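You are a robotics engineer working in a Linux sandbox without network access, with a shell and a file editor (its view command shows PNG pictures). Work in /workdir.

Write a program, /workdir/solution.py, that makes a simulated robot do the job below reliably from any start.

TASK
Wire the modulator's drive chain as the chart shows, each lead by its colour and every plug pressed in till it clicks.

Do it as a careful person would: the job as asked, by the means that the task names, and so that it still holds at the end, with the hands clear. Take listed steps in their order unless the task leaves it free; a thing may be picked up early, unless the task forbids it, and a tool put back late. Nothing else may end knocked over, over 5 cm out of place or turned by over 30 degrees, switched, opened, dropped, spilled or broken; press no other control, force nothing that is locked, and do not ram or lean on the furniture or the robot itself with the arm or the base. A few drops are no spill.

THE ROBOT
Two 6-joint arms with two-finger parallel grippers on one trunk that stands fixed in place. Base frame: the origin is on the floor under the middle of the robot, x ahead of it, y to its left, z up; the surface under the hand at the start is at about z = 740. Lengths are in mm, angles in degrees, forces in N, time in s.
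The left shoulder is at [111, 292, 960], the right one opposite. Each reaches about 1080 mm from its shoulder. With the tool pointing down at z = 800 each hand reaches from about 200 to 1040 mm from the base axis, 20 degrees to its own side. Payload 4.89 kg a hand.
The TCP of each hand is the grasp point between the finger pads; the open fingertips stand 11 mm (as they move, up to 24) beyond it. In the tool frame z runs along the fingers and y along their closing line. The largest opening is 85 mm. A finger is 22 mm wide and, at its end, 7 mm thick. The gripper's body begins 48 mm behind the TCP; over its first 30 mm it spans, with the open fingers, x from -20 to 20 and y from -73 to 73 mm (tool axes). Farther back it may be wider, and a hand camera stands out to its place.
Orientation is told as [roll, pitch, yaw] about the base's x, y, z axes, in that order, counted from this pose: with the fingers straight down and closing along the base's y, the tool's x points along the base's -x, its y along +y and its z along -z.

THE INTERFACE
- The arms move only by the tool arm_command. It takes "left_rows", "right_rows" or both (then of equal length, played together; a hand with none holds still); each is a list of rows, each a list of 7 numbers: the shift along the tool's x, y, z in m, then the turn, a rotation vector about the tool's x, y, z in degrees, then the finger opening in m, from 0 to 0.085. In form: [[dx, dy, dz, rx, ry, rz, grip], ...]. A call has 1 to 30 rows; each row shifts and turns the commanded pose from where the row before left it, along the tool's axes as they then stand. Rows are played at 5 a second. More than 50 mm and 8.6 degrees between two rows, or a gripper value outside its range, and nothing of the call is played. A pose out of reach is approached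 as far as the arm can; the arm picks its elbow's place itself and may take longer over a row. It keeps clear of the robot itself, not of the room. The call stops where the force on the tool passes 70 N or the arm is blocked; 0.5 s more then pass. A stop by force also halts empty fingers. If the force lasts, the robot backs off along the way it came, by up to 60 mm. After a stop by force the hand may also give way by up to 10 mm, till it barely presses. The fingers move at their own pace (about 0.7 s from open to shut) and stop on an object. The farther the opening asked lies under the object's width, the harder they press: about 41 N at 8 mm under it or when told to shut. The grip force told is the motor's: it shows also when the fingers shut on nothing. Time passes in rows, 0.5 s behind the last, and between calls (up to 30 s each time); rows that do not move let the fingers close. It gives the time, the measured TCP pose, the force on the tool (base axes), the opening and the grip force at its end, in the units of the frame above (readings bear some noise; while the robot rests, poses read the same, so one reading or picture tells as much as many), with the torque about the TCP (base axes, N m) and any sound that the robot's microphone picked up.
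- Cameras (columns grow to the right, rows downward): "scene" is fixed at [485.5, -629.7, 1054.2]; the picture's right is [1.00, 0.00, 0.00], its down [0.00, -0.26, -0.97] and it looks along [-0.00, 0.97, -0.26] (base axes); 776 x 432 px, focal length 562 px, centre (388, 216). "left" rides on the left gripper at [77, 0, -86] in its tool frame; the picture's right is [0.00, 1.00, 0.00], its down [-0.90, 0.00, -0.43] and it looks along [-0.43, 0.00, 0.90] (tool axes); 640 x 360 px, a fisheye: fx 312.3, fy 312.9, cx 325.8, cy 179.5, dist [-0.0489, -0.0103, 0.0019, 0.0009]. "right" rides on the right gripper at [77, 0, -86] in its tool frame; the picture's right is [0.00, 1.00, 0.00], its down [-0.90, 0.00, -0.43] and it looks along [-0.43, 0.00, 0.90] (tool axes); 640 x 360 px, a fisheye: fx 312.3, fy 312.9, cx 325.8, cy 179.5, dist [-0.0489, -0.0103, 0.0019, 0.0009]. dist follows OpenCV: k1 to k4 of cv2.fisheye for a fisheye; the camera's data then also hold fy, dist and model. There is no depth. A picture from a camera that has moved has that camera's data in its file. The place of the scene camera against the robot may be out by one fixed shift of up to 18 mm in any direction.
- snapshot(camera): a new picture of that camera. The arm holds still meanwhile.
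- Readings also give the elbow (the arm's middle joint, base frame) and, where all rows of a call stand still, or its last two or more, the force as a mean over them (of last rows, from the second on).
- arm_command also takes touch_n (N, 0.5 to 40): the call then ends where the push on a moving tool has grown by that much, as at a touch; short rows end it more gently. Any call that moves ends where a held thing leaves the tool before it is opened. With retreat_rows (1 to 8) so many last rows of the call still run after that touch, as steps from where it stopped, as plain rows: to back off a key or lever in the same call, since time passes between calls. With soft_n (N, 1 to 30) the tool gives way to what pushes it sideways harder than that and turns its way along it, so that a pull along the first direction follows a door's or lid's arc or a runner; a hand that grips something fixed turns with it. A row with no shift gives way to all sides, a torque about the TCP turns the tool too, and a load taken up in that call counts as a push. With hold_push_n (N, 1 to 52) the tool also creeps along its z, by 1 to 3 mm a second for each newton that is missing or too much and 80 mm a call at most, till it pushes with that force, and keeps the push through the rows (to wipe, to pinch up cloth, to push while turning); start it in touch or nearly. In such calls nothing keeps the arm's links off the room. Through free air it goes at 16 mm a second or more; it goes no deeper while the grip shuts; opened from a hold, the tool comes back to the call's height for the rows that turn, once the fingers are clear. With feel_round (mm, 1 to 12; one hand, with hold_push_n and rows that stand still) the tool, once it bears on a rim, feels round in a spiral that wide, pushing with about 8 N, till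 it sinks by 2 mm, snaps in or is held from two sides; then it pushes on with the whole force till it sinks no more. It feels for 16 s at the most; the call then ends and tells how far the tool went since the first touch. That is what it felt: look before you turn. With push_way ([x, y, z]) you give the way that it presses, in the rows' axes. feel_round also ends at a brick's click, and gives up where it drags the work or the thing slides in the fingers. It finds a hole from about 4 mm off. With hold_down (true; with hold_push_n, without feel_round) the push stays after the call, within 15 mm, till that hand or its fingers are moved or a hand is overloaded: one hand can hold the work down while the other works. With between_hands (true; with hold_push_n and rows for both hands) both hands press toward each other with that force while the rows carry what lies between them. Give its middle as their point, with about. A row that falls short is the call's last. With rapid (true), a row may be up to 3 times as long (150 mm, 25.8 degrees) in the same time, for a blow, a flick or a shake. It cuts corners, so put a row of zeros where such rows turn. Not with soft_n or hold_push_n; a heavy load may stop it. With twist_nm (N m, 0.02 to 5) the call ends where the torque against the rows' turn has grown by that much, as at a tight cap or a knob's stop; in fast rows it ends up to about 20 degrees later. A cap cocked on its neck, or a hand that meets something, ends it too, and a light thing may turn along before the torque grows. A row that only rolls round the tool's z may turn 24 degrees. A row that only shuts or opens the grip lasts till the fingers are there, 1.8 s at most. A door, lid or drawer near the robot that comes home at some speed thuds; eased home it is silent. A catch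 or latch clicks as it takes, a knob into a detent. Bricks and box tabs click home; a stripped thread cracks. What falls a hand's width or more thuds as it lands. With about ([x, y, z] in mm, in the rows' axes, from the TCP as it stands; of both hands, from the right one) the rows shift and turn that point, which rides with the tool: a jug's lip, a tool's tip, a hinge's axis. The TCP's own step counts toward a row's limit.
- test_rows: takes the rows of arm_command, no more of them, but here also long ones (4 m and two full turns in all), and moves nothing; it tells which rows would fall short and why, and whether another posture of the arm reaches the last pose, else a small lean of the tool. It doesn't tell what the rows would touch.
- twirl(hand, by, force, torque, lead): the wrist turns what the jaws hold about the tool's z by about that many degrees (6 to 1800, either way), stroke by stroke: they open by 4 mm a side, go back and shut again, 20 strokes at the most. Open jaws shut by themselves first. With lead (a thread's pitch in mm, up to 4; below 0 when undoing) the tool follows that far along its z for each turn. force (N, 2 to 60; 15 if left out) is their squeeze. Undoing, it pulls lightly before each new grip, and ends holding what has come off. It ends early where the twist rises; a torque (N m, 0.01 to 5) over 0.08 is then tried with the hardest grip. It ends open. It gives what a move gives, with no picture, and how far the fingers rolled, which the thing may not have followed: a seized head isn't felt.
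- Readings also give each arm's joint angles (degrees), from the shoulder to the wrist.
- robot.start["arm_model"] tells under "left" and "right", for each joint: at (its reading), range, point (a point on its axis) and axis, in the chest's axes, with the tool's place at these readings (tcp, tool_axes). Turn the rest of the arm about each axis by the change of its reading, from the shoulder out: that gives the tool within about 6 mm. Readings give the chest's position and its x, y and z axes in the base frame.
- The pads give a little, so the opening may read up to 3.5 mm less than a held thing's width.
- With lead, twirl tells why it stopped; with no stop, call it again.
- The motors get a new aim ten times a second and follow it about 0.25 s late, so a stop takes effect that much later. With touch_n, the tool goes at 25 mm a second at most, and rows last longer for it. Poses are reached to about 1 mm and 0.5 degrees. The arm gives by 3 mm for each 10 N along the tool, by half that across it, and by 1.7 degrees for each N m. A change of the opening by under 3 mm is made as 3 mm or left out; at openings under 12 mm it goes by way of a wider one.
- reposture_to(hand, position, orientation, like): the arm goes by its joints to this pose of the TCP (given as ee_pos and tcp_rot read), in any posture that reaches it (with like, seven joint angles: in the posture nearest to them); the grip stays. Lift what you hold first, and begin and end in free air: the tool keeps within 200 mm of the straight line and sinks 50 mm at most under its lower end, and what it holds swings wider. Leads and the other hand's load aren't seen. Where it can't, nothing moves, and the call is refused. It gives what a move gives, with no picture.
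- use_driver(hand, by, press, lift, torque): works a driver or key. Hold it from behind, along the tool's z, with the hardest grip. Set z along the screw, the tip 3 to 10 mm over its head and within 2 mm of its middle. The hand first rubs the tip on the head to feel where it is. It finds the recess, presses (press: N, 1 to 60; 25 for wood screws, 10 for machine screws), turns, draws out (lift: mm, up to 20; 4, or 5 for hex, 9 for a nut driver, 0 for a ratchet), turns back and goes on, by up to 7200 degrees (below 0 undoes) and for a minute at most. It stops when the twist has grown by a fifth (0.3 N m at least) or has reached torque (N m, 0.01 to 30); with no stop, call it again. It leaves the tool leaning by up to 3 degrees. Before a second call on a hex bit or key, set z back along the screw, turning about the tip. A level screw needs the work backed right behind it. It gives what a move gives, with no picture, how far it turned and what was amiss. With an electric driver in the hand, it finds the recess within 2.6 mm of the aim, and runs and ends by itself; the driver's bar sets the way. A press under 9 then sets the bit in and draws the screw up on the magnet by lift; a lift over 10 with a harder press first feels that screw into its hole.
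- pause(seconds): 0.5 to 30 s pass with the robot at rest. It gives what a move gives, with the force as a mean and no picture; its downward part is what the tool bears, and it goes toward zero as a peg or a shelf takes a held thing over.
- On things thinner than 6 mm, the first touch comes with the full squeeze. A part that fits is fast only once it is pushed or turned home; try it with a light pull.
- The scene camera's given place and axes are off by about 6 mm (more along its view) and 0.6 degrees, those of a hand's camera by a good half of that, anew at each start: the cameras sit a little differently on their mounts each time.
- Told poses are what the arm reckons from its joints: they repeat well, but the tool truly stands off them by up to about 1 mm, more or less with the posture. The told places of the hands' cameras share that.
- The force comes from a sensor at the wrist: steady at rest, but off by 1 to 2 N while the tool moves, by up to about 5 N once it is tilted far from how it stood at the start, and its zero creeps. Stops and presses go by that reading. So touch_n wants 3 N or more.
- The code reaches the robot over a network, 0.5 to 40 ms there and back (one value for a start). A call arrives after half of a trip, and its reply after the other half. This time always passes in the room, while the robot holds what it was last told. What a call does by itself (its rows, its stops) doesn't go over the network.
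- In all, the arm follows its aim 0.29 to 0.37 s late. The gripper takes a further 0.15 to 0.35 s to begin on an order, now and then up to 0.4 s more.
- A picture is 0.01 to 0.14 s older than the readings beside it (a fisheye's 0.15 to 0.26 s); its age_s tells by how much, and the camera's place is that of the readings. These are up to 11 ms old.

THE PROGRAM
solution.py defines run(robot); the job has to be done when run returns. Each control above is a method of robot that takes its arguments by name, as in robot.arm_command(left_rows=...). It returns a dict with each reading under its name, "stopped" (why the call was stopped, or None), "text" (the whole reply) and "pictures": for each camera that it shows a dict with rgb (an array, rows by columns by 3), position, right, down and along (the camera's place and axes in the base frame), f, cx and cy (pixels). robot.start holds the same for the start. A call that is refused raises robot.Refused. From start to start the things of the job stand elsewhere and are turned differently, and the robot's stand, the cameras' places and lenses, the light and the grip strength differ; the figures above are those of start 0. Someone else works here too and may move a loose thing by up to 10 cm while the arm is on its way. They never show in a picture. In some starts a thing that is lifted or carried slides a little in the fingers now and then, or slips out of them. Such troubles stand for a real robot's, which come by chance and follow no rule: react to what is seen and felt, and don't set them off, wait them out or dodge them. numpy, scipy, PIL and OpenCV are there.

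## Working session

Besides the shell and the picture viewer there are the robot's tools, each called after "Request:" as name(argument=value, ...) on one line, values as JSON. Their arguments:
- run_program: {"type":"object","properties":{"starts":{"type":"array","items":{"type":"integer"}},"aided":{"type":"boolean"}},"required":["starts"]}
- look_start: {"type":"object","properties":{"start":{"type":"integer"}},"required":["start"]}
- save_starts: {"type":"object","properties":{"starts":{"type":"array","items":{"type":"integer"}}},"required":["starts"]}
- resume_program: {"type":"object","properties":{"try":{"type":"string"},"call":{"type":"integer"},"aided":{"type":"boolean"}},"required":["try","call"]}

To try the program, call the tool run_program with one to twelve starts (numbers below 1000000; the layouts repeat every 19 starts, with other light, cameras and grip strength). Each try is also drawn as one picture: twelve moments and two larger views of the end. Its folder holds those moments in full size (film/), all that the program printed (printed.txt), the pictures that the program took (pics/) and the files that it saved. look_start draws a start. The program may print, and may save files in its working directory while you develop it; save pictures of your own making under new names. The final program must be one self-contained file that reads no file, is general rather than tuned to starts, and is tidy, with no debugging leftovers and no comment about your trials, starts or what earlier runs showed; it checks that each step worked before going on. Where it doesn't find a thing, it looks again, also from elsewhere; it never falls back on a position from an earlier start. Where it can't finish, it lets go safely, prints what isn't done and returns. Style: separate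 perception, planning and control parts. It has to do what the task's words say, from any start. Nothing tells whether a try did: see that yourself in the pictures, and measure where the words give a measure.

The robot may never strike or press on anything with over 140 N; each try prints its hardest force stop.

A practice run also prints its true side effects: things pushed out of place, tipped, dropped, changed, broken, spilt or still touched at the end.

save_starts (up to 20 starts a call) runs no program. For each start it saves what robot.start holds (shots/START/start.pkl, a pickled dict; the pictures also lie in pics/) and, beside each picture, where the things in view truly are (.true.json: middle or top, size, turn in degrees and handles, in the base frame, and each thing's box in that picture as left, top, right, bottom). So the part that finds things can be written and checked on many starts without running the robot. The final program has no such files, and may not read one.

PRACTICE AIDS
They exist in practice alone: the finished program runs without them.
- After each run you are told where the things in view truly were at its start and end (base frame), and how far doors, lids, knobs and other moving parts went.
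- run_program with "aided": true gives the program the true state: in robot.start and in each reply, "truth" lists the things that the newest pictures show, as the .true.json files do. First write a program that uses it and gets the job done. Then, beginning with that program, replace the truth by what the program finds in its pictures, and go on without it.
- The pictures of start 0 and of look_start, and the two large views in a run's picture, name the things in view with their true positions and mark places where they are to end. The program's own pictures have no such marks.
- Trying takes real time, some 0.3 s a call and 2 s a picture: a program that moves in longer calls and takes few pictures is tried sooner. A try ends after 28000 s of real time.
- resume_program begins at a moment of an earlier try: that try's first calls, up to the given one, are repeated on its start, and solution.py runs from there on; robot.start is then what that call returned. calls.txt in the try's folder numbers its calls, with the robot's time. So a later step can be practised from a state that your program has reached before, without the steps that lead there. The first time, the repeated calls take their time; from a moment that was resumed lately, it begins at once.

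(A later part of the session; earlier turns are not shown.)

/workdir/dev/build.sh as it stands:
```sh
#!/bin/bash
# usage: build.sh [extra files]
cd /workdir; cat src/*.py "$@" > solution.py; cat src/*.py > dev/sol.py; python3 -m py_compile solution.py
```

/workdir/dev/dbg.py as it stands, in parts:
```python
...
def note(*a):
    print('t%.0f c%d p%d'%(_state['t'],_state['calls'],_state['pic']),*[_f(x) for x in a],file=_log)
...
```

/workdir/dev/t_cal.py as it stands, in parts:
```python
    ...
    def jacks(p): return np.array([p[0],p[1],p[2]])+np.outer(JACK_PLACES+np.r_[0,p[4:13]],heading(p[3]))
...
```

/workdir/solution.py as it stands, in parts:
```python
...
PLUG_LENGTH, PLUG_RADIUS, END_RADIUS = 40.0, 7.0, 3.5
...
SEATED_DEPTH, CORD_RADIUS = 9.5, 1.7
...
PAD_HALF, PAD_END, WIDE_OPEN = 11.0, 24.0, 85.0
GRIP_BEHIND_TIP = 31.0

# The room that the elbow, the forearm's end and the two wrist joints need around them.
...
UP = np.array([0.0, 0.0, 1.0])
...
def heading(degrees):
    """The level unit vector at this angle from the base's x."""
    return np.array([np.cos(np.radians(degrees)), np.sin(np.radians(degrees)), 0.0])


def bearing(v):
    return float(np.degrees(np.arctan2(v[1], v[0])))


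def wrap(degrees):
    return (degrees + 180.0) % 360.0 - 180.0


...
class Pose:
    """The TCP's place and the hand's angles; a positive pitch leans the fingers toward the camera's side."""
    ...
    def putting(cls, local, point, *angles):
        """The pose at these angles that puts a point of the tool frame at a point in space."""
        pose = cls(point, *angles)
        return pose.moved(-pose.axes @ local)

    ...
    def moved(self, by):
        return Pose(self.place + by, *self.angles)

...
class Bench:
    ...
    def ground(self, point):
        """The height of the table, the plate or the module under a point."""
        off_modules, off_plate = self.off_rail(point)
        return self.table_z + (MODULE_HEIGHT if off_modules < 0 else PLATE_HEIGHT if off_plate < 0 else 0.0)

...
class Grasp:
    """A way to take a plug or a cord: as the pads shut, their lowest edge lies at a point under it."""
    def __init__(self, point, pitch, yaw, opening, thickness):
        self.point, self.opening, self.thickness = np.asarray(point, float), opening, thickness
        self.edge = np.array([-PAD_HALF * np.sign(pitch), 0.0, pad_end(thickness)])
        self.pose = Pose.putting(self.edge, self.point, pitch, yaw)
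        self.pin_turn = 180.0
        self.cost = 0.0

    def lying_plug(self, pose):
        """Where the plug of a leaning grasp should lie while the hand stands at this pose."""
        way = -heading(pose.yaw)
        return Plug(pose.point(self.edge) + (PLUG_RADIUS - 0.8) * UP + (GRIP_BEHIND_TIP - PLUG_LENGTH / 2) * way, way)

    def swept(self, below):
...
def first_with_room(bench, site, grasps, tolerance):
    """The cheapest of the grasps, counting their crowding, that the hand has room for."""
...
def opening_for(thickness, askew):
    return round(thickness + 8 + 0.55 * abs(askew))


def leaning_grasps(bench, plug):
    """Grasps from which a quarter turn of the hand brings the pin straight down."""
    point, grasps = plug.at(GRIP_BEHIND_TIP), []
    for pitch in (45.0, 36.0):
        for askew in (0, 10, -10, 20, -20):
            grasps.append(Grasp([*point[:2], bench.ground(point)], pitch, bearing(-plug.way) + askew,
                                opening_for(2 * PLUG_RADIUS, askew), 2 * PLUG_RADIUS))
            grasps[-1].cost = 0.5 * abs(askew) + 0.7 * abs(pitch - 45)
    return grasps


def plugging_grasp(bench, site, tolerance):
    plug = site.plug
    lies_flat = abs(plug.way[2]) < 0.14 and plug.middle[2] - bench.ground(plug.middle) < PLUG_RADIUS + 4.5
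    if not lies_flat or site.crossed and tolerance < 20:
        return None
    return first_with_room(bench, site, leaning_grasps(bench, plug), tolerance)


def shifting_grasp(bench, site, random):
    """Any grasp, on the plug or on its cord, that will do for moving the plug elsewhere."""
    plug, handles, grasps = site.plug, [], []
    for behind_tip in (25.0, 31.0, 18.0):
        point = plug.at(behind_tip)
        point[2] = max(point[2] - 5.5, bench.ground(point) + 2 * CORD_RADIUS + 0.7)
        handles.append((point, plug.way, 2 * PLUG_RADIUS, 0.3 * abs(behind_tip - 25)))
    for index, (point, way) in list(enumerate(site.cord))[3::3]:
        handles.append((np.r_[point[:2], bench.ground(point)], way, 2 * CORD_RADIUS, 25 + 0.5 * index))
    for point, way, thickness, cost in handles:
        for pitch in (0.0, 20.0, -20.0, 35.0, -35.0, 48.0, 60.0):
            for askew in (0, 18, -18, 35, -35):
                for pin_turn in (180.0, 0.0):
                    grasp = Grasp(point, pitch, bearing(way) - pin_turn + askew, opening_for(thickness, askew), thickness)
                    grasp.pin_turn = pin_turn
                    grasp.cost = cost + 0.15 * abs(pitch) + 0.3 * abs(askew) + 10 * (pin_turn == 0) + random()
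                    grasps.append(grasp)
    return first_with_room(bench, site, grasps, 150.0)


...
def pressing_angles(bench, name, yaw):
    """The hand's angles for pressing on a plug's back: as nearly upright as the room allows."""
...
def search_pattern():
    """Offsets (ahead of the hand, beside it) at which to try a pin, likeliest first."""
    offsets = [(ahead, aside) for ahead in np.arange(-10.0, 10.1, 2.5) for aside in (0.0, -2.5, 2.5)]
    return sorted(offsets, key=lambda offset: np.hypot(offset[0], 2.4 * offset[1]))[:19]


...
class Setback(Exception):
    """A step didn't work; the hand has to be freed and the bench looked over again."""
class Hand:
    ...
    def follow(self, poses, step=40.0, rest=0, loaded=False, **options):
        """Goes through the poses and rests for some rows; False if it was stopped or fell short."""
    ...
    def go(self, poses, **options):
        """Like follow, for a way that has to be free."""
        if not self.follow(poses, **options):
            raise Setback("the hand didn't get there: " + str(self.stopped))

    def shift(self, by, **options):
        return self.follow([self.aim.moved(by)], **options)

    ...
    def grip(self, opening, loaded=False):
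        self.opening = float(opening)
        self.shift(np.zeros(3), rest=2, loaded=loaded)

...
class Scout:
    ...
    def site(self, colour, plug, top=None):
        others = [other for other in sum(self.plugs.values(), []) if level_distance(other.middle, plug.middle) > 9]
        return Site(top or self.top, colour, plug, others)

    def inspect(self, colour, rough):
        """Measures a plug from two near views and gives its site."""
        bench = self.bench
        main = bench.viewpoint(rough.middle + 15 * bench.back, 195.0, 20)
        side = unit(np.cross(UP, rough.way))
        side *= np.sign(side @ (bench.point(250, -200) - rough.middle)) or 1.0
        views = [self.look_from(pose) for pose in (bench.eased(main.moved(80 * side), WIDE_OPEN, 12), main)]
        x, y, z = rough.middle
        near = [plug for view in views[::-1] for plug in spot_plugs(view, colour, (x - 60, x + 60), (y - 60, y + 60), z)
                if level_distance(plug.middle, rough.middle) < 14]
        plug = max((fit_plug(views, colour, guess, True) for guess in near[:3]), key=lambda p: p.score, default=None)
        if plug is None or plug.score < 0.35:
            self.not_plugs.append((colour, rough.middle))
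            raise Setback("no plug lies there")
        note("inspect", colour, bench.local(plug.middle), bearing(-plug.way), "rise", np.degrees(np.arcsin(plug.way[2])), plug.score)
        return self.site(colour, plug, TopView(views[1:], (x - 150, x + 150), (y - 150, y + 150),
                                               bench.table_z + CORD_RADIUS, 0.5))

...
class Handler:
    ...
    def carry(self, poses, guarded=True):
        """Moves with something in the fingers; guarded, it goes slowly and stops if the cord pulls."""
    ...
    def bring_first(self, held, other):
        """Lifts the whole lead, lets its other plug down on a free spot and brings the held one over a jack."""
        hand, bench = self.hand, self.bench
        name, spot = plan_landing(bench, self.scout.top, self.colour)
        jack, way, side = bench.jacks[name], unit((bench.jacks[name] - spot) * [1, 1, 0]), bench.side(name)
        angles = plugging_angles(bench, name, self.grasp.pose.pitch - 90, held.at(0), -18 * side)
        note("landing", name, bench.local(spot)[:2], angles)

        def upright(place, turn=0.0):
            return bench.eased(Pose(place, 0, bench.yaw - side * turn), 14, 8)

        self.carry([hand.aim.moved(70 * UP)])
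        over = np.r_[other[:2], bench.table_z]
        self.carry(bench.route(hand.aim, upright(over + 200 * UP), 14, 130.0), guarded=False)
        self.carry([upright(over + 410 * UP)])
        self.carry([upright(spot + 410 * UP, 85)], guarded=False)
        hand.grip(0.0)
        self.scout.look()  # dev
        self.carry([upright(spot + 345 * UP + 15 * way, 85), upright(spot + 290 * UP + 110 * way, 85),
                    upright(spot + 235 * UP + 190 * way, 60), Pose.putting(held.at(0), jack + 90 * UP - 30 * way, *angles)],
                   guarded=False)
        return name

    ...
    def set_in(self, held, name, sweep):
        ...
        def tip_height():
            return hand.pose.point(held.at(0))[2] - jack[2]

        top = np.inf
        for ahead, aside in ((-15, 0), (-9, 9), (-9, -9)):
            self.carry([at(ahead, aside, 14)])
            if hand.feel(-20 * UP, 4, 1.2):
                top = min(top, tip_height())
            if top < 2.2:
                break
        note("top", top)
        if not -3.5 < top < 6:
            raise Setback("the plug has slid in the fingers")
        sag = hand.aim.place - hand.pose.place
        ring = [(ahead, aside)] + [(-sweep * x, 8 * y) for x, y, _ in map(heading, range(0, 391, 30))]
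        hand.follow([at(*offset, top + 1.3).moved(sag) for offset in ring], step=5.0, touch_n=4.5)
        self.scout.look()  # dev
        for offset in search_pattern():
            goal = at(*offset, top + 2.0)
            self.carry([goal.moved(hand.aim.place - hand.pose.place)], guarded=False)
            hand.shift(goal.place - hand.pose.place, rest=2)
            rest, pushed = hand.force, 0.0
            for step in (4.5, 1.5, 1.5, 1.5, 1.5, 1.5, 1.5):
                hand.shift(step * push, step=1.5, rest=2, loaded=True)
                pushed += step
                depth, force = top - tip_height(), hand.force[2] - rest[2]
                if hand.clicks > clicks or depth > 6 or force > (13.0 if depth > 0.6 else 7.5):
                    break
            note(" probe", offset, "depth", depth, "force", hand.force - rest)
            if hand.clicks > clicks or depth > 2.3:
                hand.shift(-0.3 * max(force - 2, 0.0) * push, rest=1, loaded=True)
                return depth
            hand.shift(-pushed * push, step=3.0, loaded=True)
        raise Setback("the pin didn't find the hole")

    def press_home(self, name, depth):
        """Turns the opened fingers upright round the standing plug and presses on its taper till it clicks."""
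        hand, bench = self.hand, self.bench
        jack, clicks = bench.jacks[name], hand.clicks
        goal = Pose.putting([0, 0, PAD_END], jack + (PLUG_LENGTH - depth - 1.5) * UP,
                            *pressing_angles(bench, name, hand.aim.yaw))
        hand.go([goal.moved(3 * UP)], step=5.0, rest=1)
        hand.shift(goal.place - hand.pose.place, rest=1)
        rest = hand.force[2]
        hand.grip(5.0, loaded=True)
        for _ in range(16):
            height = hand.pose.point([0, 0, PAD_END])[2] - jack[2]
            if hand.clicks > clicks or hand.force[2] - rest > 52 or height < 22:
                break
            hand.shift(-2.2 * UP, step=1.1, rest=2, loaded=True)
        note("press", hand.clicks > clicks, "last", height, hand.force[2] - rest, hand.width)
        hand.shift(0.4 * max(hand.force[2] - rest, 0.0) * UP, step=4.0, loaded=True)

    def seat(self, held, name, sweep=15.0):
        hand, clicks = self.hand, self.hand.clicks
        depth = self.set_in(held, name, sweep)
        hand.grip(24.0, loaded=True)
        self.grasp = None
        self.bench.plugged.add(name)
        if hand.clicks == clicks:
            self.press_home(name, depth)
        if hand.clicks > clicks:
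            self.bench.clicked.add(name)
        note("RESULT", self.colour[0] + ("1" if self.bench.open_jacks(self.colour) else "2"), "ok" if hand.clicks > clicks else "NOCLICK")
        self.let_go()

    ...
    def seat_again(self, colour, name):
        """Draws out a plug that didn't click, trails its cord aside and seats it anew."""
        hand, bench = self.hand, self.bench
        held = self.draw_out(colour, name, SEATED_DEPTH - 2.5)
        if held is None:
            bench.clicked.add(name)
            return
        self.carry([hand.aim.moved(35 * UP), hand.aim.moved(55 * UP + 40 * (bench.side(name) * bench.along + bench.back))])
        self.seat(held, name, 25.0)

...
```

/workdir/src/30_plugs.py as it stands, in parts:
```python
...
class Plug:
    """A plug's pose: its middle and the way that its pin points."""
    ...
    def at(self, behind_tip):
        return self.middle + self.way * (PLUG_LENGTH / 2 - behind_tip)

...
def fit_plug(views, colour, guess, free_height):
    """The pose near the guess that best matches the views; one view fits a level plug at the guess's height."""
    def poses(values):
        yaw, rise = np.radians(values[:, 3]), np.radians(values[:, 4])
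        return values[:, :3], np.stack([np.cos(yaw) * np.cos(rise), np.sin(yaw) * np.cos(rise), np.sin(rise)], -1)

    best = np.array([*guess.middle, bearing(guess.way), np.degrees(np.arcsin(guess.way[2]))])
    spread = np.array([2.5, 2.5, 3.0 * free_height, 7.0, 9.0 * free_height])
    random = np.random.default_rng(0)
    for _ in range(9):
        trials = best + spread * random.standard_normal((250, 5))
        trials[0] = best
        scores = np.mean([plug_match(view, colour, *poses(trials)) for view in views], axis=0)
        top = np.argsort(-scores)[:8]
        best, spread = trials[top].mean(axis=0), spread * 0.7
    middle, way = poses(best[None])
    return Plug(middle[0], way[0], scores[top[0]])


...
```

View /workdir/tmp/a.png

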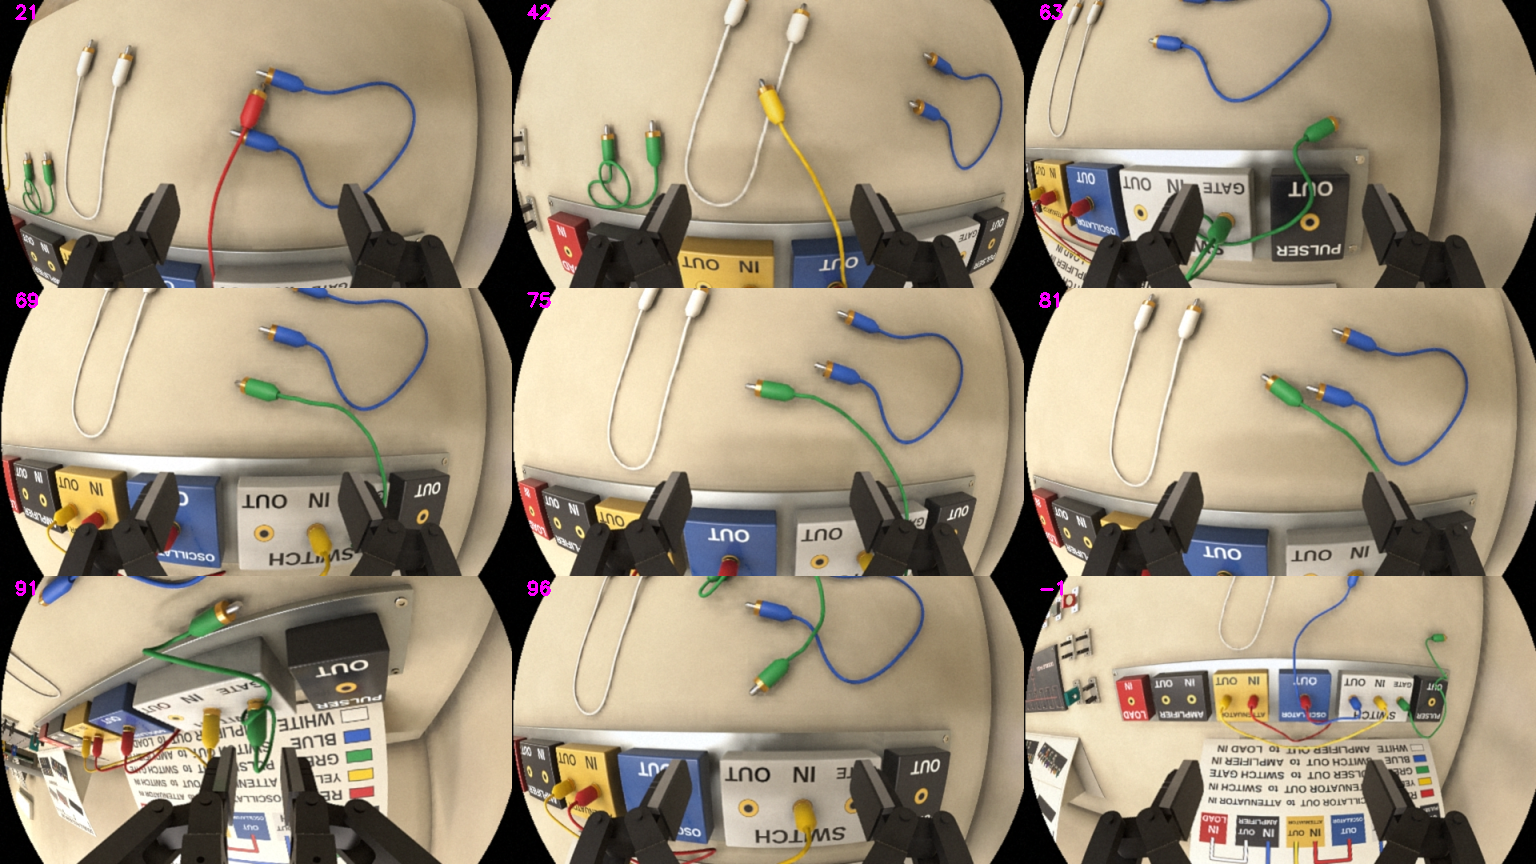

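```bash
cd /workdir && for s in 1 2 5 8 9 14; do echo $s $(stat -c %y runs/013_start$s/pics/$(ls runs/013_start$s/pics | sort | sed -n 8p) runs/013_start$s/log.txt runs/013_start$s/solution.py| cut -c12-19); done; stat -c %y solution.py
python3 - <<'E'
def sub(f,a,b,n=1):
    s=open(f).read(); assert s.count(a)>=1,(f,a); open(f,'w').write(s.replace(a,b) if n==0 else s.replace(a,b,n))
h,g,p,c,sc,j=['src/'+x+'.py' for x in ('00_head','10_geometry','40_plan','50_hand','60_scout','70_job')]
sub(h,'GRIP_BEHIND_TIP = 31.0\n','\n# Where the pads\' lowest edge lies on a plug that is taken for plugging in.\nGRIP_BEHIND_TIP, GRIP_UNDER_AXIS = 31.0, 5.3\n')
sub(g,'''def wrap(degrees):''','''def elevation(v):
    return float(np.degrees(np.arctan2(v[2], np.hypot(v[0], v[1]))))


def rising(yaw, rise):
    """The unit vector at this bearing and elevation."""
    return np.cos(np.radians(rise)) * heading(yaw) + np.sin(np.radians(rise)) * UP


def wrap(degrees):''')
sub('src/30_plugs.py','np.degrees(np.arcsin(guess.way[2]))','elevation(guess.way)')
sub(sc,'np.degrees(np.arcsin(plug.way[2]))','elevation(plug.way)')
sub(p,'''        self.pin_turn = 180.0
''','''        self.pin_turn, self.pin_rise = 180.0, 0.0
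''')
sub(p,'''        way = -heading(pose.yaw)
        return Plug(pose.point(self.edge) + (PLUG_RADIUS - 0.8) * UP + (GRIP_BEHIND_TIP - PLUG_LENGTH / 2) * way, way)
''','''        way, above = (rising(pose.yaw + 180, self.pin_rise + turn) for turn in (0, 90))
        return Plug(pose.point(self.edge) + GRIP_UNDER_AXIS * above + (GRIP_BEHIND_TIP - PLUG_LENGTH / 2) * way, way)

    @property
    def plugging_pitch(self):
        return self.pose.pitch - self.pin_rise - 90
''')
s=open(p).read(); a=s.index('def leaning_grasps'); b=s.index('def shifting_grasp')
s=s[:a]+'''def leaning_grasps(bench, plug):
    """Grasps from which about a quarter turn of the hand brings the pin straight down."""
    rise, yaw = elevation(plug.way), bearing(-plug.way)
    point = plug.at(GRIP_BEHIND_TIP) - GRIP_UNDER_AXIS * rising(yaw + 180, rise + 90)
    if abs(rise) < 4.5 and point[2] < bench.ground(point) + 3.8:
        rise, point[2] = 0.0, bench.ground(point)
    point[2] = max(point[2] - 0.6, bench.ground(point))
    grasps = []
    for lean in (45.0, 36.0):
        for askew in (0, 10, -10, 20, -20):
            grasps.append(Grasp(point, lean + rise, yaw + askew, opening_for(2 * PLUG_RADIUS, askew), 2 * PLUG_RADIUS))
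            grasps[-1].pin_rise, grasps[-1].cost = rise, 0.5 * abs(askew) + 0.7 * abs(lean - 45) + 0.4 * abs(rise)
    return grasps


def plugging_grasp(bench, site, tolerance):
    plug = site.plug
    lies_well = -28 < elevation(plug.way) < 14 and plug.middle[2] - bench.ground(plug.middle) < 20
    if not lies_well or site.crossed and tolerance < 20:
        return None
    return first_with_room(bench, site, leaning_grasps(bench, plug), tolerance)


'''+s[b:]
open(p,'w').write(s)
sub(j,'self.grasp.pose.pitch - 90','self.grasp.plugging_pitch',0)
sub(j,'if not -3.5 < top < 6:','if abs(top) > 6:')
sub(j,'SEATED_DEPTH - 2.5','SEATED_DEPTH - 3.5')
s=open(j).read(); a=s.index('        for offset in search_pattern():'); b=s.index('    def seat(self')
s=s[:a]+'''        for offset in search_pattern():
            goal = at(*offset, top + 2.0)
            self.carry([goal.moved(hand.aim.place - hand.pose.place)], guarded=False)
            hand.shift(goal.place - hand.pose.place, rest=2)
            above, rest, force = hand.aim, hand.force, np.zeros(3)
            for step in [4.0] + 11 * [1.5]:
                give = np.clip(0.25 * force * [1, 1, 0], -1.0, 1.0)
                hand.shift(step * push + give, step=1.5, rest=2, loaded=True)
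                depth, force = top - tip_height(), hand.force - rest
                note("   push", depth, force)
                if hand.clicks > clicks or depth > SEATED_DEPTH + 1 or force[2] > np.interp(depth, [0.5, 3.5], [7.5, 17.0]):
                    break
            note(" probe", offset, "depth", depth, "force", force)
            if hand.clicks > clicks or depth > 2.6:
                hand.shift(-0.3 * max(force[2] - 2, 0.0) * push, rest=1, loaded=True)
                return min(depth, SEATED_DEPTH - 1)
            hand.follow([above], step=3.0, loaded=True)
        raise Setback("the pin didn't find the hole")

    def press_home(self, name, depth):
        """Turns the opened fingers upright round the standing plug and presses on its back till it clicks.

        They rock it meanwhile, since a pin that leans in its hole jams.
        """
        hand, bench = self.hand, self.bench
        jack, clicks = bench.jacks[name], hand.clicks
        goal = Pose.putting([0, 0, PAD_END], jack + (PLUG_LENGTH - depth - 1.0) * UP,
                            *pressing_angles(bench, name, hand.aim.yaw))
        hand.go([goal.moved(3 * UP)], step=5.0, rest=1)
        hand.shift(goal.place - hand.pose.place, rest=1)
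        centred, rest = hand.aim, hand.force[2]
        hand.grip(5.0, loaded=True)
        for stroke in range(24):
            height, force = hand.pose.point([0, 0, PAD_END])[2] - jack[2], hand.force[2] - rest
            note("   stroke", height, hand.force, hand.width)
            if hand.clicks > clicks or force > 50 or height < 22:
                break
            sway = 2.6 * (force > 4) * (-1) ** stroke * heading(goal.yaw + 25 * (stroke // 2 % 3 - 1))
            hand.follow([centred.moved(sway - 1.6 * (stroke + 1) * UP)], step=1.3, rest=2, loaded=True)
        note("press", hand.clicks > clicks, "last", height, hand.force[2] - rest, hand.width)
        hand.follow([centred], step=4.0, loaded=True)

'''+s[b:]
s=s.replace('''"ok" if hand.clicks > clicks else "NOCLICK")''','''("ok" if depth is None else "P") if hand.clicks > clicks else "NOCLICK")''')
s=s.replace('''            self.press_home(name, depth)
''','''            self.press_home(name, depth)
        else: depth = None  # dev
''')
open(j,'w').write(s)
E
dev/build.sh dev/dbg.py && python3 dev/t_plan2.py | head -5
```

```text
1 00:00:00 21:44:23 21:08:49
2 00:00:00 22:04:09 21:09:01
5 00:00:00 22:15:57 21:09:00
8 00:00:00 22:13:16 21:08:49
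9 00:00:00 22:07:44 21:08:49
14 00:00:00 22:10:14 21:08:49
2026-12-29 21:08:04.165971063 +0000
    [6, 18, -18, -18, -18, 18, 18, 18, -18, 18] [49, 144, 149]
3 b(-86,-213,31):p-20 y49 c8 0.0s | b(-42,-186,31):p0 y31 c0 0.0s
    [-6, 18, -18, -18, -18, 18, 18, 18, -18, 18] [75, 149, 149]
5 b(-95,-156,14):p-35 y49 c16 0.1s | b(-44,-143,14):p-20 y32 c8 0.0s
6 b(-9,-254,16):p-20 y16 c3 0.0s
```

Request:
run_program(starts=[0,3,6,7,8,9,11,13,14,17], aided=true)

```text
start 0: the program ran to its end; ended at 1112 s after 503 calls; force stops 0; side effects: none; picture: runs/014_start0/film.png
truly, at the start (base frame, mm): blue coax lead middle [514.0, 434.0, 742.0]; blue coax plug middle [432.0, 406.0, 747.0], turned -74.0 degrees; blue coax plug middle [447.0, 356.0, 747.0], turned -74.0 degrees; red coax lead middle [508.0, 291.0, 742.0]; red coax plug middle [426.0, 285.0, 747.0], turned -95.0 degrees; red coax plug middle [422.0, 231.0, 747.0], turned -95.0 degrees; white coax lead middle [441.0, 138.0, 743.0]; white coax plug middle [354.0, 194.0, 747.0], turned -107.0 degrees; white coax plug middle [338.0, 142.0, 747.0], turned -107.0 degrees; green coax lead middle [508.0, 62.0, 743.0]; green coax plug middle [435.0, 123.0, 747.0], turned -92.0 degrees; green coax plug middle [433.0, 69.0, 747.0], turned -92.0 degrees; yellow coax lead middle [500.0, -88.0, 743.0]; yellow coax plug middle [409.0, -94.0, 747.0], turned -88.0 degrees; yellow coax plug middle [411.0, -147.0, 747.0], turned -88.0 degrees; slotted holder middle [598.0, -190.0, 757.0], turned -90.0 degrees
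truly, at the end (base frame, mm): blue coax lead middle [640.0, 177.0, 800.0]; blue coax plug middle [613.0, 53.0, 788.0], turned 89.0 degrees; blue coax plug middle [613.0, 295.0, 787.0], turned -94.0 degrees; red coax lead middle [621.0, 219.0, 795.0]; red coax plug middle [613.0, 150.0, 787.0], turned -78.0 degrees; red coax plug middle [613.0, 222.0, 787.0], turned -81.0 degrees; white coax lead middle [675.0, -19.0, 817.0]; white coax plug middle [613.0, -65.0, 787.0], turned -81.0 degrees; white coax plug middle [613.0, 7.0, 786.0], turned 96.0 degrees; green coax lead middle [663.0, 399.0, 796.0]; green coax plug middle [613.0, 440.0, 787.0], turned -117.0 degrees; green coax plug middle [613.0, 375.0, 787.0], turned -94.0 degrees; yellow coax lead middle [646.0, 225.0, 789.0]; yellow coax plug middle [613.0, 335.0, 786.0], turned -110.0 degrees; yellow coax plug middle [613.0, 110.0, 787.0], turned -8.0 degrees; isolator middle [398.0, -585.0, 762.0], turned -90.0 degrees
All five leads are plugged in.
r1 ok; r2 P; y1 P; y2 ok; g1 P; g2 ok; b1 P; b2 P; w1 ok; w2 P; empty [];

start 3: the program ran to its end; ended at 1498 s after 690 calls; force stops 0; side effects: none; picture: runs/014_start3/film.png
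truly, at the start (base frame, mm): blue coax lead middle [505.0, 638.0, 743.0]; blue coax plug middle [400.0, 626.0, 747.0], turned -59.0 degrees; blue coax plug middle [427.0, 582.0, 747.0], turned -59.0 degrees; red coax lead middle [490.0, 318.0, 743.0]; red coax plug middle [423.0, 397.0, 747.0], turned -124.0 degrees; red coax plug middle [393.0, 352.0, 747.0], turned -124.0 degrees; white coax lead middle [517.0, 296.0, 743.0]; white coax plug middle [426.0, 285.0, 747.0], turned -69.0 degrees; white coax plug middle [445.0, 235.0, 747.0], turned -69.0 degrees; green coax lead middle [471.0, 102.0, 743.0]; green coax plug middle [389.0, 165.0, 747.0], turned -112.0 degrees; green coax plug middle [369.0, 115.0, 747.0], turned -112.0 degrees; yellow coax lead middle [494.0, -72.0, 743.0]; yellow coax plug middle [403.0, -23.0, 747.0], turned -97.0 degrees; yellow coax plug middle [396.0, -77.0, 747.0], turned -97.0 degrees; slotted holder middle [598.0, -90.0, 757.0], turned -90.0 degrees
truly, at the end (base frame, mm): blue coax lead middle [619.0, 272.0, 810.0]; blue coax plug middle [613.0, 395.0, 787.0], turned -81.0 degrees; blue coax plug middle [613.0, 153.0, 788.0], turned -78.0 degrees; red coax lead middle [667.0, 297.0, 788.0]; red coax plug middle [613.0, 322.0, 787.0], turned -115.0 degrees; red coax plug middle [613.0, 250.0, 786.0], turned -69.0 degrees; white coax lead middle [666.0, 87.0, 800.0]; white coax plug middle [614.0, 107.0, 787.0], turned -75.0 degrees; white coax plug middle [613.0, 35.0, 787.0], turned -74.0 degrees; green coax lead middle [539.0, 496.0, 765.0]; green coax plug middle [613.0, 475.0, 786.0], turned -100.0 degrees; green coax plug middle [414.0, 480.0, 747.0], turned 35.0 degrees; yellow coax lead middle [655.0, 314.0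, 803.0]; yellow coax plug middle [613.0, 435.0, 788.0], turned -118.0 degrees; yellow coax plug middle [614.0, 210.0, 787.0], turned -107.0 degrees; wiring chart middle [814.0, 302.0, 873.0], turned -98.0 degrees
Not plugged in: pulser out
r1 P; r2 ok; y1 P; y2 P; g1 ok; g SETBACK: the fingers didn't shut on it; g shifted; g shifted; g SETBACK: the hand didn't get there: None; g anew; g1 ok; g SETBACK: the hand didn't get there: None; g SETBACK: the hand didn't get there: None; g shifted; b shifted; b1 ok; b shifted; b2 P; w1 ok; w2 ok;

start 6: the program ran to its end; ended at 1198 s after 567 calls; force stops 0; side effects: none; picture: runs/014_start6/film.png
truly, at the start (base frame, mm): blue coax lead middle [612.0, 452.0, 743.0]; blue coax plug middle [509.0, 449.0, 747.0], turned -74.0 degrees; blue coax plug middle [524.0, 398.0, 747.0], turned -74.0 degrees; red coax lead middle [677.0, 247.0, 743.0]; red coax plug middle [624.0, 233.0, 747.0], turned -109.0 degrees; red coax plug middle [606.0, 182.0, 747.0], turned -109.0 degrees; white coax lead middle [640.0, 146.0, 743.0]; white coax plug middle [618.0, 110.0, 747.0], turned -89.0 degrees; white coax plug middle [619.0, 57.0, 747.0], turned -89.0 degrees; green coax lead middle [624.0, 62.0, 743.0]; green coax plug middle [524.0, 87.0, 747.0], turned -89.0 degrees; green coax plug middle [526.0, 33.0, 747.0], turned -89.0 degrees; yellow coax lead middle [681.0, -54.0, 743.0]; yellow coax plug middle [622.0, -13.0, 747.0], turned -108.0 degrees; yellow coax plug middle [606.0, -65.0, 747.0], turned -108.0 degrees; slotted holder middle [648.0, -190.0, 757.0], turned -90.0 degrees
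truly, at the end (base frame, mm): blue coax lead middle [801.0, 178.0, 807.0]; blue coax plug middle [763.0, 53.0, 787.0], turned 57.0 degrees; blue coax plug middle [763.0, 295.0, 787.0], turned -100.0 degrees; red coax lead middle [758.0, 210.0, 798.0]; red coax plug middle [763.0, 150.0, 787.0], turned -80.0 degrees; red coax plug middle [763.0, 223.0, 786.0], turned -86.0 degrees; white coax lead middle [742.0, -2.0, 799.0]; white coax plug middle [763.0, 7.0, 787.0], turned -111.0 degrees; white coax plug middle [764.0, -64.0, 787.0], turned 97.0 degrees; green coax lead middle [816.0, 394.0, 797.0]; green coax plug middle [763.0, 375.0, 786.0], turned 57.0 degrees; green coax plug middle [763.0, 440.0, 787.0], turned -79.0 degrees; yellow coax lead middle [792.0, 228.0, 793.0]; yellow coax plug middle [763.0, 335.0, 787.0], turned -113.0 degrees; yellow coax plug middle [764.0, 110.0, 787.0], turned 78.0 degrees; wiring chart middle [949.0, 251.0, 873.0], turned -92.0 degrees
All five leads are plugged in.
r1 P; r2 P; y1 P; y shifted; y2 ok; g1 ok; g2 P; b1 P; b2 ok; w1 P; w2 P; empty [];

start 7: the program ran to its end; ended at 1396 s after 664 calls; force stops 0; side effects: none; picture: runs/014_start7/film.png
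truly, at the start (base frame, mm): blue coax lead middle [590.0, 520.0, 743.0]; blue coax plug middle [487.0, 512.0, 747.0], turned -70.0 degrees; blue coax plug middle [505.0, 462.0, 747.0], turned -70.0 degrees; red coax lead middle [649.0, 308.0, 742.0]; red coax plug middle [548.0, 329.0, 747.0], turned -83.0 degrees; red coax plug middle [555.0, 275.0, 747.0], turned -83.0 degrees; white coax lead middle [665.0, 187.0, 742.0]; white coax plug middle [582.0, 221.0, 747.0], turned -97.0 degrees; white coax plug middle [575.0, 168.0, 747.0], turned -97.0 degrees; green coax lead middle [608.0, 51.0, 743.0]; green coax plug middle [536.0, 124.0, 747.0], turned -120.0 degrees; green coax plug middle [509.0, 78.0, 747.0], turned -120.0 degrees; yellow coax lead middle [671.0, -100.0, 745.0]; yellow coax plug middle [605.0, -92.0, 747.0], turned -122.0 degrees; yellow coax plug middle [577.0, -138.0, 747.0], turned -122.0 degrees; end mirror middle [548.0, -227.0, 763.0], turned -90.0 degrees
truly, at the end (base frame, mm): blue coax lead middle [777.0, 180.0, 806.0]; blue coax plug middle [763.0, 295.0, 787.0], turned -131.0 degrees; blue coax plug middle [763.0, 53.0, 787.0], turned -77.0 degrees; red coax lead middle [811.0, 201.0, 789.0]; red coax plug middle [763.0, 150.0, 787.0], turned -85.0 degrees; red coax plug middle [763.0, 223.0, 787.0], turned 126.0 degrees; white coax lead middle [801.0, -5.0, 794.0]; white coax plug middle [763.0, -65.0, 787.0], turned -68.0 degrees; white coax plug middle [763.0, 7.0, 788.0], turned 90.0 degrees; green coax lead middle [817.0, 390.0, 794.0]; green coax plug middle [763.0, 440.0, 787.0], turned -81.0 degrees; green coax plug middle [763.0, 375.0, 786.0], turned -102.0 degrees; yellow coax lead middle [791.0, 234.0, 801.0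]; yellow coax plug middle [763.0, 335.0, 787.0], turned -117.0 degrees; yellow coax plug middle [763.0, 110.0, 787.0], turned 35.0 degrees; wiring chart middle [968.0, 304.0, 873.0], turned -81.0 degrees
All five leads are plugged in.
r1 ok; r2 ok; y1 P; y SETBACK: the fingers didn't shut on it; y2 P; g1 P; g2 P; b shifted; b shifted; b shifted; b1 P; b SETBACK: the fingers didn't shut on it; b shifted; b shifted; b2 P; w1 ok; w2 P; empty [];

start 8: the program ran to its end; ended at 1153 s after 541 calls; force stops 0; side effects: none; picture: runs/014_start8/film.png
truly, at the start (base frame, mm): blue coax lead middle [602.0, 527.0, 743.0]; blue coax plug middle [504.0, 555.0, 747.0], turned -92.0 degrees; blue coax plug middle [501.0, 503.0, 747.0], turned -92.0 degrees; red coax lead middle [565.0, 309.0, 742.0]; red coax plug middle [492.0, 353.0, 747.0], turned -114.0 degrees; red coax plug middle [470.0, 304.0, 747.0], turned -114.0 degrees; white coax lead middle [586.0, 183.0, 748.0]; white coax plug middle [505.0, 220.0, 747.0], turned -81.0 degrees; white coax plug middle [514.0, 167.0, 747.0], turned -81.0 degrees; green coax lead middle [481.0, 11.0, 743.0]; green coax plug middle [390.0, 60.0, 747.0], turned -103.0 degrees; green coax plug middle [378.0, 8.0, 747.0], turned -103.0 degrees; yellow coax lead middle [507.0, -84.0, 743.0]; yellow coax plug middle [405.0, -71.0, 747.0], turned -82.0 degrees; yellow coax plug middle [412.0, -124.0, 747.0], turned -82.0 degrees; slotted holder middle [548.0, -190.0, 757.0], turned -90.0 degrees
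truly, at the end (base frame, mm): blue coax lead middle [704.0, 175.0, 813.0]; blue coax plug middle [662.0, 295.0, 787.0], turned -141.0 degrees; blue coax plug middle [663.0, 53.0, 787.0], turned -70.0 degrees; red coax lead middle [707.0, 163.0, 795.0]; red coax plug middle [663.0, 150.0, 786.0], turned 62.0 degrees; red coax plug middle [663.0, 223.0, 787.0], turned -110.0 degrees; white coax lead middle [716.0, -28.0, 797.0]; white coax plug middle [664.0, 7.0, 787.0], turned -80.0 degrees; white coax plug middle [663.0, -65.0, 787.0], turned -74.0 degrees; green coax lead middle [722.0, 402.0, 802.0]; green coax plug middle [664.0, 375.0, 788.0], turned 64.0 degrees; green coax plug middle [663.0, 440.0, 787.0], turned -83.0 degrees; yellow coax lead middle [705.0, 219.0, 808.0]; yellow coax plug middle [663.0, 110.0, 787.0], turned 78.0 degrees; yellow coax plug middle [663.0, 335.0, 787.0], turned -116.0 degrees; isolator middle [448.0, -585.0, 762.0], turned -90.0 degrees
All five leads are plugged in.
r1 P; r2 ok; y1 P; y shifted; y2 ok; g1 P; g2 ok; b shifted; b1 P; b2 ok; w1 ok; w2 P; empty [];

start 9: the program ran to its end; ended at 1494 s after 744 calls; force stops 0; side effects: none; picture: runs/014_start9/film.png
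truly, at the start (base frame, mm): blue coax lead middle [626.0, 524.0, 743.0]; blue coax plug middle [529.0, 528.0, 747.0], turned -83.0 degrees; blue coax plug middle [524.0, 511.0, 747.0], turned -90.0 degrees; red coax lead middle [500.0, 282.0, 743.0]; red coax plug middle [410.0, 333.0, 747.0], turned -104.0 degrees; red coax plug middle [397.0, 280.0, 747.0], turned -104.0 degrees; white coax lead middle [572.0, 205.0, 745.0]; white coax plug middle [487.0, 159.0, 747.0], turned -57.0 degrees; white coax plug middle [517.0, 114.0, 747.0], turned -57.0 degrees; green coax lead middle [520.0, 108.0, 743.0]; green coax plug middle [417.0, 109.0, 747.0], turned -75.0 degrees; green coax plug middle [431.0, 57.0, 747.0], turned -75.0 degrees; yellow coax lead middle [533.0, -88.0, 743.0]; yellow coax plug middle [431.0, -97.0, 747.0], turned -70.0 degrees; yellow coax plug middle [450.0, -148.0, 747.0], turned -70.0 degrees; slotted holder middle [648.0, -190.0, 757.0], turned -90.0 degrees
truly, at the end (base frame, mm): blue coax lead middle [696.0, 182.0, 809.0]; blue coax plug middle [663.0, 53.0, 787.0], turned 56.0 degrees; blue coax plug middle [662.0, 295.0, 787.0], turned 34.0 degrees; red coax lead middle [718.0, 189.0, 788.0]; red coax plug middle [663.0, 223.0, 787.0], turned -125.0 degrees; red coax plug middle [663.0, 150.0, 788.0], turned -77.0 degrees; white coax lead middle [636.0, -1.0, 776.0]; white coax plug middle [664.0, -65.0, 787.0], turned 122.0 degrees; white coax plug middle [519.0, 98.0, 747.0], turned -114.0 degrees; green coax lead middle [722.0, 397.0, 808.0]; green coax plug middle [663.0, 375.0, 787.0], turned 58.0 degrees; green coax plug middle [663.0, 440.0, 787.0], turned -87.0 degrees; yellow coax lead middle [709.0, 219.0,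 805.0]; yellow coax plug middle [663.0, 335.0, 787.0], turned -111.0 degrees; yellow coax plug middle [663.0, 110.0, 787.0], turned -113.0 degrees; isolator middle [448.0, -585.0, 762.0], turned -90.0 degrees
Not plugged in: amplifier out
r1 ok; r2 ok; y1 P; y2 P; g1 P; g2 P; b shifted; b1 ok; b SETBACK: something lies under a finger; b SETBACK: something lies under a finger; b shifted; b2 P; w shifted; w SETBACK: the fingers didn't shut on it; w SETBACK: something lies under a finger; w shifted; w SETBACK: the fingers didn't shut on it; w shifted; w1 ok;

start 11: the program ran to its end; ended at 1477 s after 654 calls; force stops 0; side effects: none; picture: runs/014_start11/film.png
truly, at the start (base frame, mm): blue coax lead middle [440.0, 461.0, 743.0]; blue coax plug middle [367.0, 534.0, 747.0], turned -120.0 degrees; blue coax plug middle [340.0, 488.0, 747.0], turned -120.0 degrees; red coax lead middle [493.0, 368.0, 756.0]; red coax plug middle [435.0, 409.0, 747.0], turned -64.0 degrees; red coax plug middle [460.0, 361.0, 747.0], turned -63.0 degrees; white coax lead middle [384.0, 255.0, 743.0]; white coax plug middle [285.0, 226.0, 747.0], turned -58.0 degrees; white coax plug middle [314.0, 180.0, 747.0], turned -58.0 degrees; green coax lead middle [479.0, 106.0, 742.0]; green coax plug middle [419.0, 112.0, 747.0], turned -107.0 degrees; green coax plug middle [403.0, 61.0, 747.0], turned -107.0 degrees; yellow coax lead middle [444.0, -30.0, 748.0]; yellow coax plug middle [407.0, -8.0, 747.0], turned -95.0 degrees; yellow coax plug middle [403.0, -59.0, 747.0], turned -95.0 degrees; slotted holder middle [448.0, -140.0, 757.0], turned -90.0 degrees
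truly, at the end (base frame, mm): blue coax lead middle [573.0, 226.0, 804.0]; blue coax plug middle [563.0, 345.0, 787.0], turned -80.0 degrees; blue coax plug middle [563.0, 103.0, 787.0], turned -77.0 degrees; red coax lead middle [600.0, 246.0, 792.0]; red coax plug middle [563.0, 200.0, 788.0], turned -121.0 degrees; red coax plug middle [563.0, 272.0, 787.0], turned -109.0 degrees; white coax lead middle [539.0, 68.0, 782.0]; white coax plug middle [399.0, 135.0, 747.0], turned -121.0 degrees; white coax plug middle [563.0, -15.0, 787.0], turned -73.0 degrees; green coax lead middle [551.0, 491.0, 797.0]; green coax plug middle [563.0, 490.0, 788.0], turned -66.0 degrees; green coax plug middle [563.0, 425.0, 787.0], turned -96.0 degrees; yellow coax lead middle [509.0, 346.0, 771.0]; yellow coax plug middle [371.0, 382.0, 747.0], turned 101.0 degrees; yellow coax plug middle [563.0, 385.0, 788.0], turned -174.0 degrees; wiring chart middle [770.0, 282.0, 873.0], turned -80.0 degrees
Not plugged in: attenuator out, amplifier out
r1 ok; r shifted; r2 ok; y shifted; y1 ok; y shifted; y SETBACK: the hand didn't get there: None; y shifted; y SETBACK: the hand didn't get there: None; y anew; y1 ok; y shifted; y SETBACK: the hand didn't get there: None; g1 P; g SETBACK: the hand didn't get there: None; g2 P; b1 ok; b SETBACK: the hand didn't get there: None; b2 P; w1 ok;

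start 13: the program ran to its end; ended at 1402 s after 666 calls; force stops 0; side effects: none; picture: runs/014_start13/film.png
truly, at the start (base frame, mm): blue coax lead middle [559.0, 461.0, 743.0]; blue coax plug middle [490.0, 543.0, 747.0], turned -104.0 degrees; blue coax plug middle [477.0, 492.0, 747.0], turned -104.0 degrees; red coax lead middle [563.0, 309.0, 742.0]; red coax plug middle [493.0, 358.0, 747.0], turned -119.0 degrees; red coax plug middle [466.0, 311.0, 747.0], turned -119.0 degrees; white coax lead middle [581.0, 173.0, 743.0]; white coax plug middle [507.0, 170.0, 747.0], turned -70.0 degrees; white coax plug middle [525.0, 119.0, 747.0], turned -70.0 degrees; green coax lead middle [564.0, 42.0, 743.0]; green coax plug middle [482.0, 41.0, 747.0], turned -91.0 degrees; green coax plug middle [481.0, -13.0, 747.0], turned -91.0 degrees; yellow coax lead middle [441.0, 9.0, 742.0]; yellow coax plug middle [380.0, 89.0, 747.0], turned -84.0 degrees; yellow coax plug middle [386.0, 35.0, 747.0], turned -84.0 degrees; slotted holder middle [548.0, -190.0, 757.0], turned -90.0 degrees
truly, at the end (base frame, mm): blue coax lead middle [687.0, 175.0, 817.0]; blue coax plug middle [662.0, 53.0, 787.0], turned -121.0 degrees; blue coax plug middle [663.0, 295.0, 787.0], turned -100.0 degrees; red coax lead middle [710.0, 202.0, 786.0]; red coax plug middle [663.0, 223.0, 787.0], turned -99.0 degrees; red coax plug middle [663.0, 150.0, 787.0], turned -76.0 degrees; white coax lead middle [693.0, 0.0, 789.0]; white coax plug middle [663.0, -65.0, 787.0], turned -86.0 degrees; white coax plug middle [663.0, 7.0, 787.0], turned -84.0 degrees; green coax lead middle [702.0, 396.0, 784.0]; green coax plug middle [663.0, 375.0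, 787.0], turned 57.0 degrees; green coax plug middle [663.0, 440.0, 787.0], turned -84.0 degrees; yellow coax lead middle [671.0, 220.0, 804.0]; yellow coax plug middle [663.0, 110.0, 787.0], turned -92.0 degrees; yellow coax plug middle [663.0, 335.0, 787.0], turned -117.0 degrees; isolator middle [448.0, -585.0, 762.0], turned -90.0 degrees
All five leads are plugged in.
r1 ok; r2 ok; y1 ok; y2 NOCLICK; y2 P; g1 P; g2 ok; b1 P; b2 ok; w1 P; w SETBACK: no plug lies there; w SETBACK: no plug lies there; w SETBACK: no plug lies there; w SETBACK: no plug lies there; w anew; w1 ok; w2 P; empty [];

start 14: the program ran to its end; ended at 1366 s after 639 calls; force stops 0; side effects: none; picture: runs/014_start14/film.png
truly, at the start (base frame, mm): blue coax lead middle [431.0, 489.0, 743.0]; blue coax plug middle [329.0, 479.0, 747.0], turned -69.0 degrees; blue coax plug middle [348.0, 429.0, 747.0], turned -69.0 degrees; red coax lead middle [463.0, 327.0, 743.0]; red coax plug middle [364.0, 354.0, 747.0], turned -90.0 degrees; red coax plug middle [364.0, 300.0, 747.0], turned -90.0 degrees; white coax lead middle [498.0, 162.0, 742.0]; white coax plug middle [417.0, 181.0, 747.0], turned -112.0 degrees; white coax plug middle [397.0, 132.0, 747.0], turned -112.0 degrees; green coax lead middle [517.0, 42.0, 742.0]; green coax plug middle [448.0, 49.0, 747.0], turned -110.0 degrees; green coax plug middle [429.0, -1.0, 747.0], turned -110.0 degrees; yellow coax lead middle [490.0, -141.0, 743.0]; yellow coax plug middle [408.0, -87.0, 747.0], turned -117.0 degrees; yellow coax plug middle [384.0, -135.0, 747.0], turned -117.0 degrees; slotted holder middle [598.0, -190.0, 757.0], turned -90.0 degrees
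truly, at the end (base frame, mm): blue coax lead middle [645.0, 174.0, 806.0]; blue coax plug middle [613.0, 53.0, 787.0], turned 125.0 degrees; blue coax plug middle [613.0, 295.0, 788.0], turned -83.0 degrees; red coax lead middle [667.0, 191.0, 785.0]; red coax plug middle [613.0, 222.0, 786.0], turned -123.0 degrees; red coax plug middle [613.0, 150.0, 788.0], turned -71.0 degrees; white coax lead middle [657.0, -17.0, 783.0]; white coax plug middle [613.0, -65.0, 787.0], turned -74.0 degrees; white coax plug middle [613.0, 7.0, 787.0], turned -65.0 degrees; green coax lead middle [621.0, 451.0, 789.0]; green coax plug middle [613.0, 375.0, 788.0], turned -90.0 degrees; green coax plug middle [613.0, 440.0, 787.0], turned 19.0 degrees; yellow coax lead middle [657.0, 224.0, 802.0]; yellow coax plug middle [613.0, 335.0, 787.0], turned -116.0 degrees; yellow coax plug middle [614.0, 110.0, 787.0], turned -22.0 degrees; isolator middle [398.0, -585.0, 762.0], turned -90.0 degrees
All five leads are plugged in.
r1 ok; r2 P; y1 ok; y2 NOCLICK; y2 P; g1 ok; g shifted; g2 ok; b shifted; b1 ok; b SETBACK: the fingers didn't shut on it; b shifted; b shifted; b2 ok; w1 P; w2 ok; empty [];

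start 17: the program ran to its end; ended at 1668 s after 794 calls; force stops 0; side effects: none; picture: runs/014_start17/film.png
truly, at the start (base frame, mm): blue coax lead middle [694.0, 547.0, 742.0]; blue coax plug middle [597.0, 512.0, 747.0], turned -54.0 degrees; blue coax plug middle [628.0, 468.0, 747.0], turned -54.0 degrees; red coax lead middle [694.0, 318.0, 749.0]; red coax plug middle [639.0, 374.0, 747.0], turned -116.0 degrees; red coax plug middle [616.0, 325.0, 747.0], turned -116.0 degrees; white coax lead middle [695.0, 178.0, 749.0]; white coax plug middle [620.0, 169.0, 747.0], turned -69.0 degrees; white coax plug middle [639.0, 118.0, 747.0], turned -69.0 degrees; green coax lead middle [604.0, 82.0, 743.0]; green coax plug middle [496.0, 76.0, 747.0], turned -55.0 degrees; green coax plug middle [527.0, 32.0, 747.0], turned -55.0 degrees; yellow coax lead middle [586.0, -109.0, 743.0]; yellow coax plug middle [493.0, -64.0, 747.0], turned -101.0 degrees; yellow coax plug middle [483.0, -117.0, 747.0], turned -101.0 degrees; slotted holder middle [648.0, -190.0, 757.0], turned -90.0 degrees
truly, at the end (base frame, mm): blue coax lead middle [801.0, 174.0, 798.0]; blue coax plug middle [763.0, 53.0, 786.0], turned 79.0 degrees; blue coax plug middle [763.0, 295.0, 786.0], turned -93.0 degrees; red coax lead middle [808.0, 198.0, 790.0]; red coax plug middle [763.0, 223.0, 787.0], turned -89.0 degrees; red coax plug middle [763.0, 150.0, 786.0], turned -79.0 degrees; white coax lead middle [784.0, -9.0, 792.0]; white coax plug middle [763.0, -65.0, 787.0], turned -81.0 degrees; white coax plug middle [763.0, 7.0, 786.0], turned -82.0 degrees; green coax lead middle [816.0, 387.0, 791.0]; green coax plug middle [763.0, 440.0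, 787.0], turned -88.0 degrees; green coax plug middle [763.0, 375.0, 787.0], turned -125.0 degrees; yellow coax lead middle [805.0, 217.0, 800.0]; yellow coax plug middle [763.0, 335.0, 787.0], turned -117.0 degrees; yellow coax plug middle [763.0, 110.0, 788.0], turned -74.0 degrees; wiring chart middle [975.0, 239.0, 873.0], turned -93.0 degrees
All five leads are plugged in.
r1 P; r2 ok; y1 P; y shifted; y2 P; g1 P; g2 ok; b shifted; b1 P; b shifted; b2 ok; w1 P; w2 NOCLICK; w2 NOCLICK; w2 NOCLICK; w2 ok; empty [];
```

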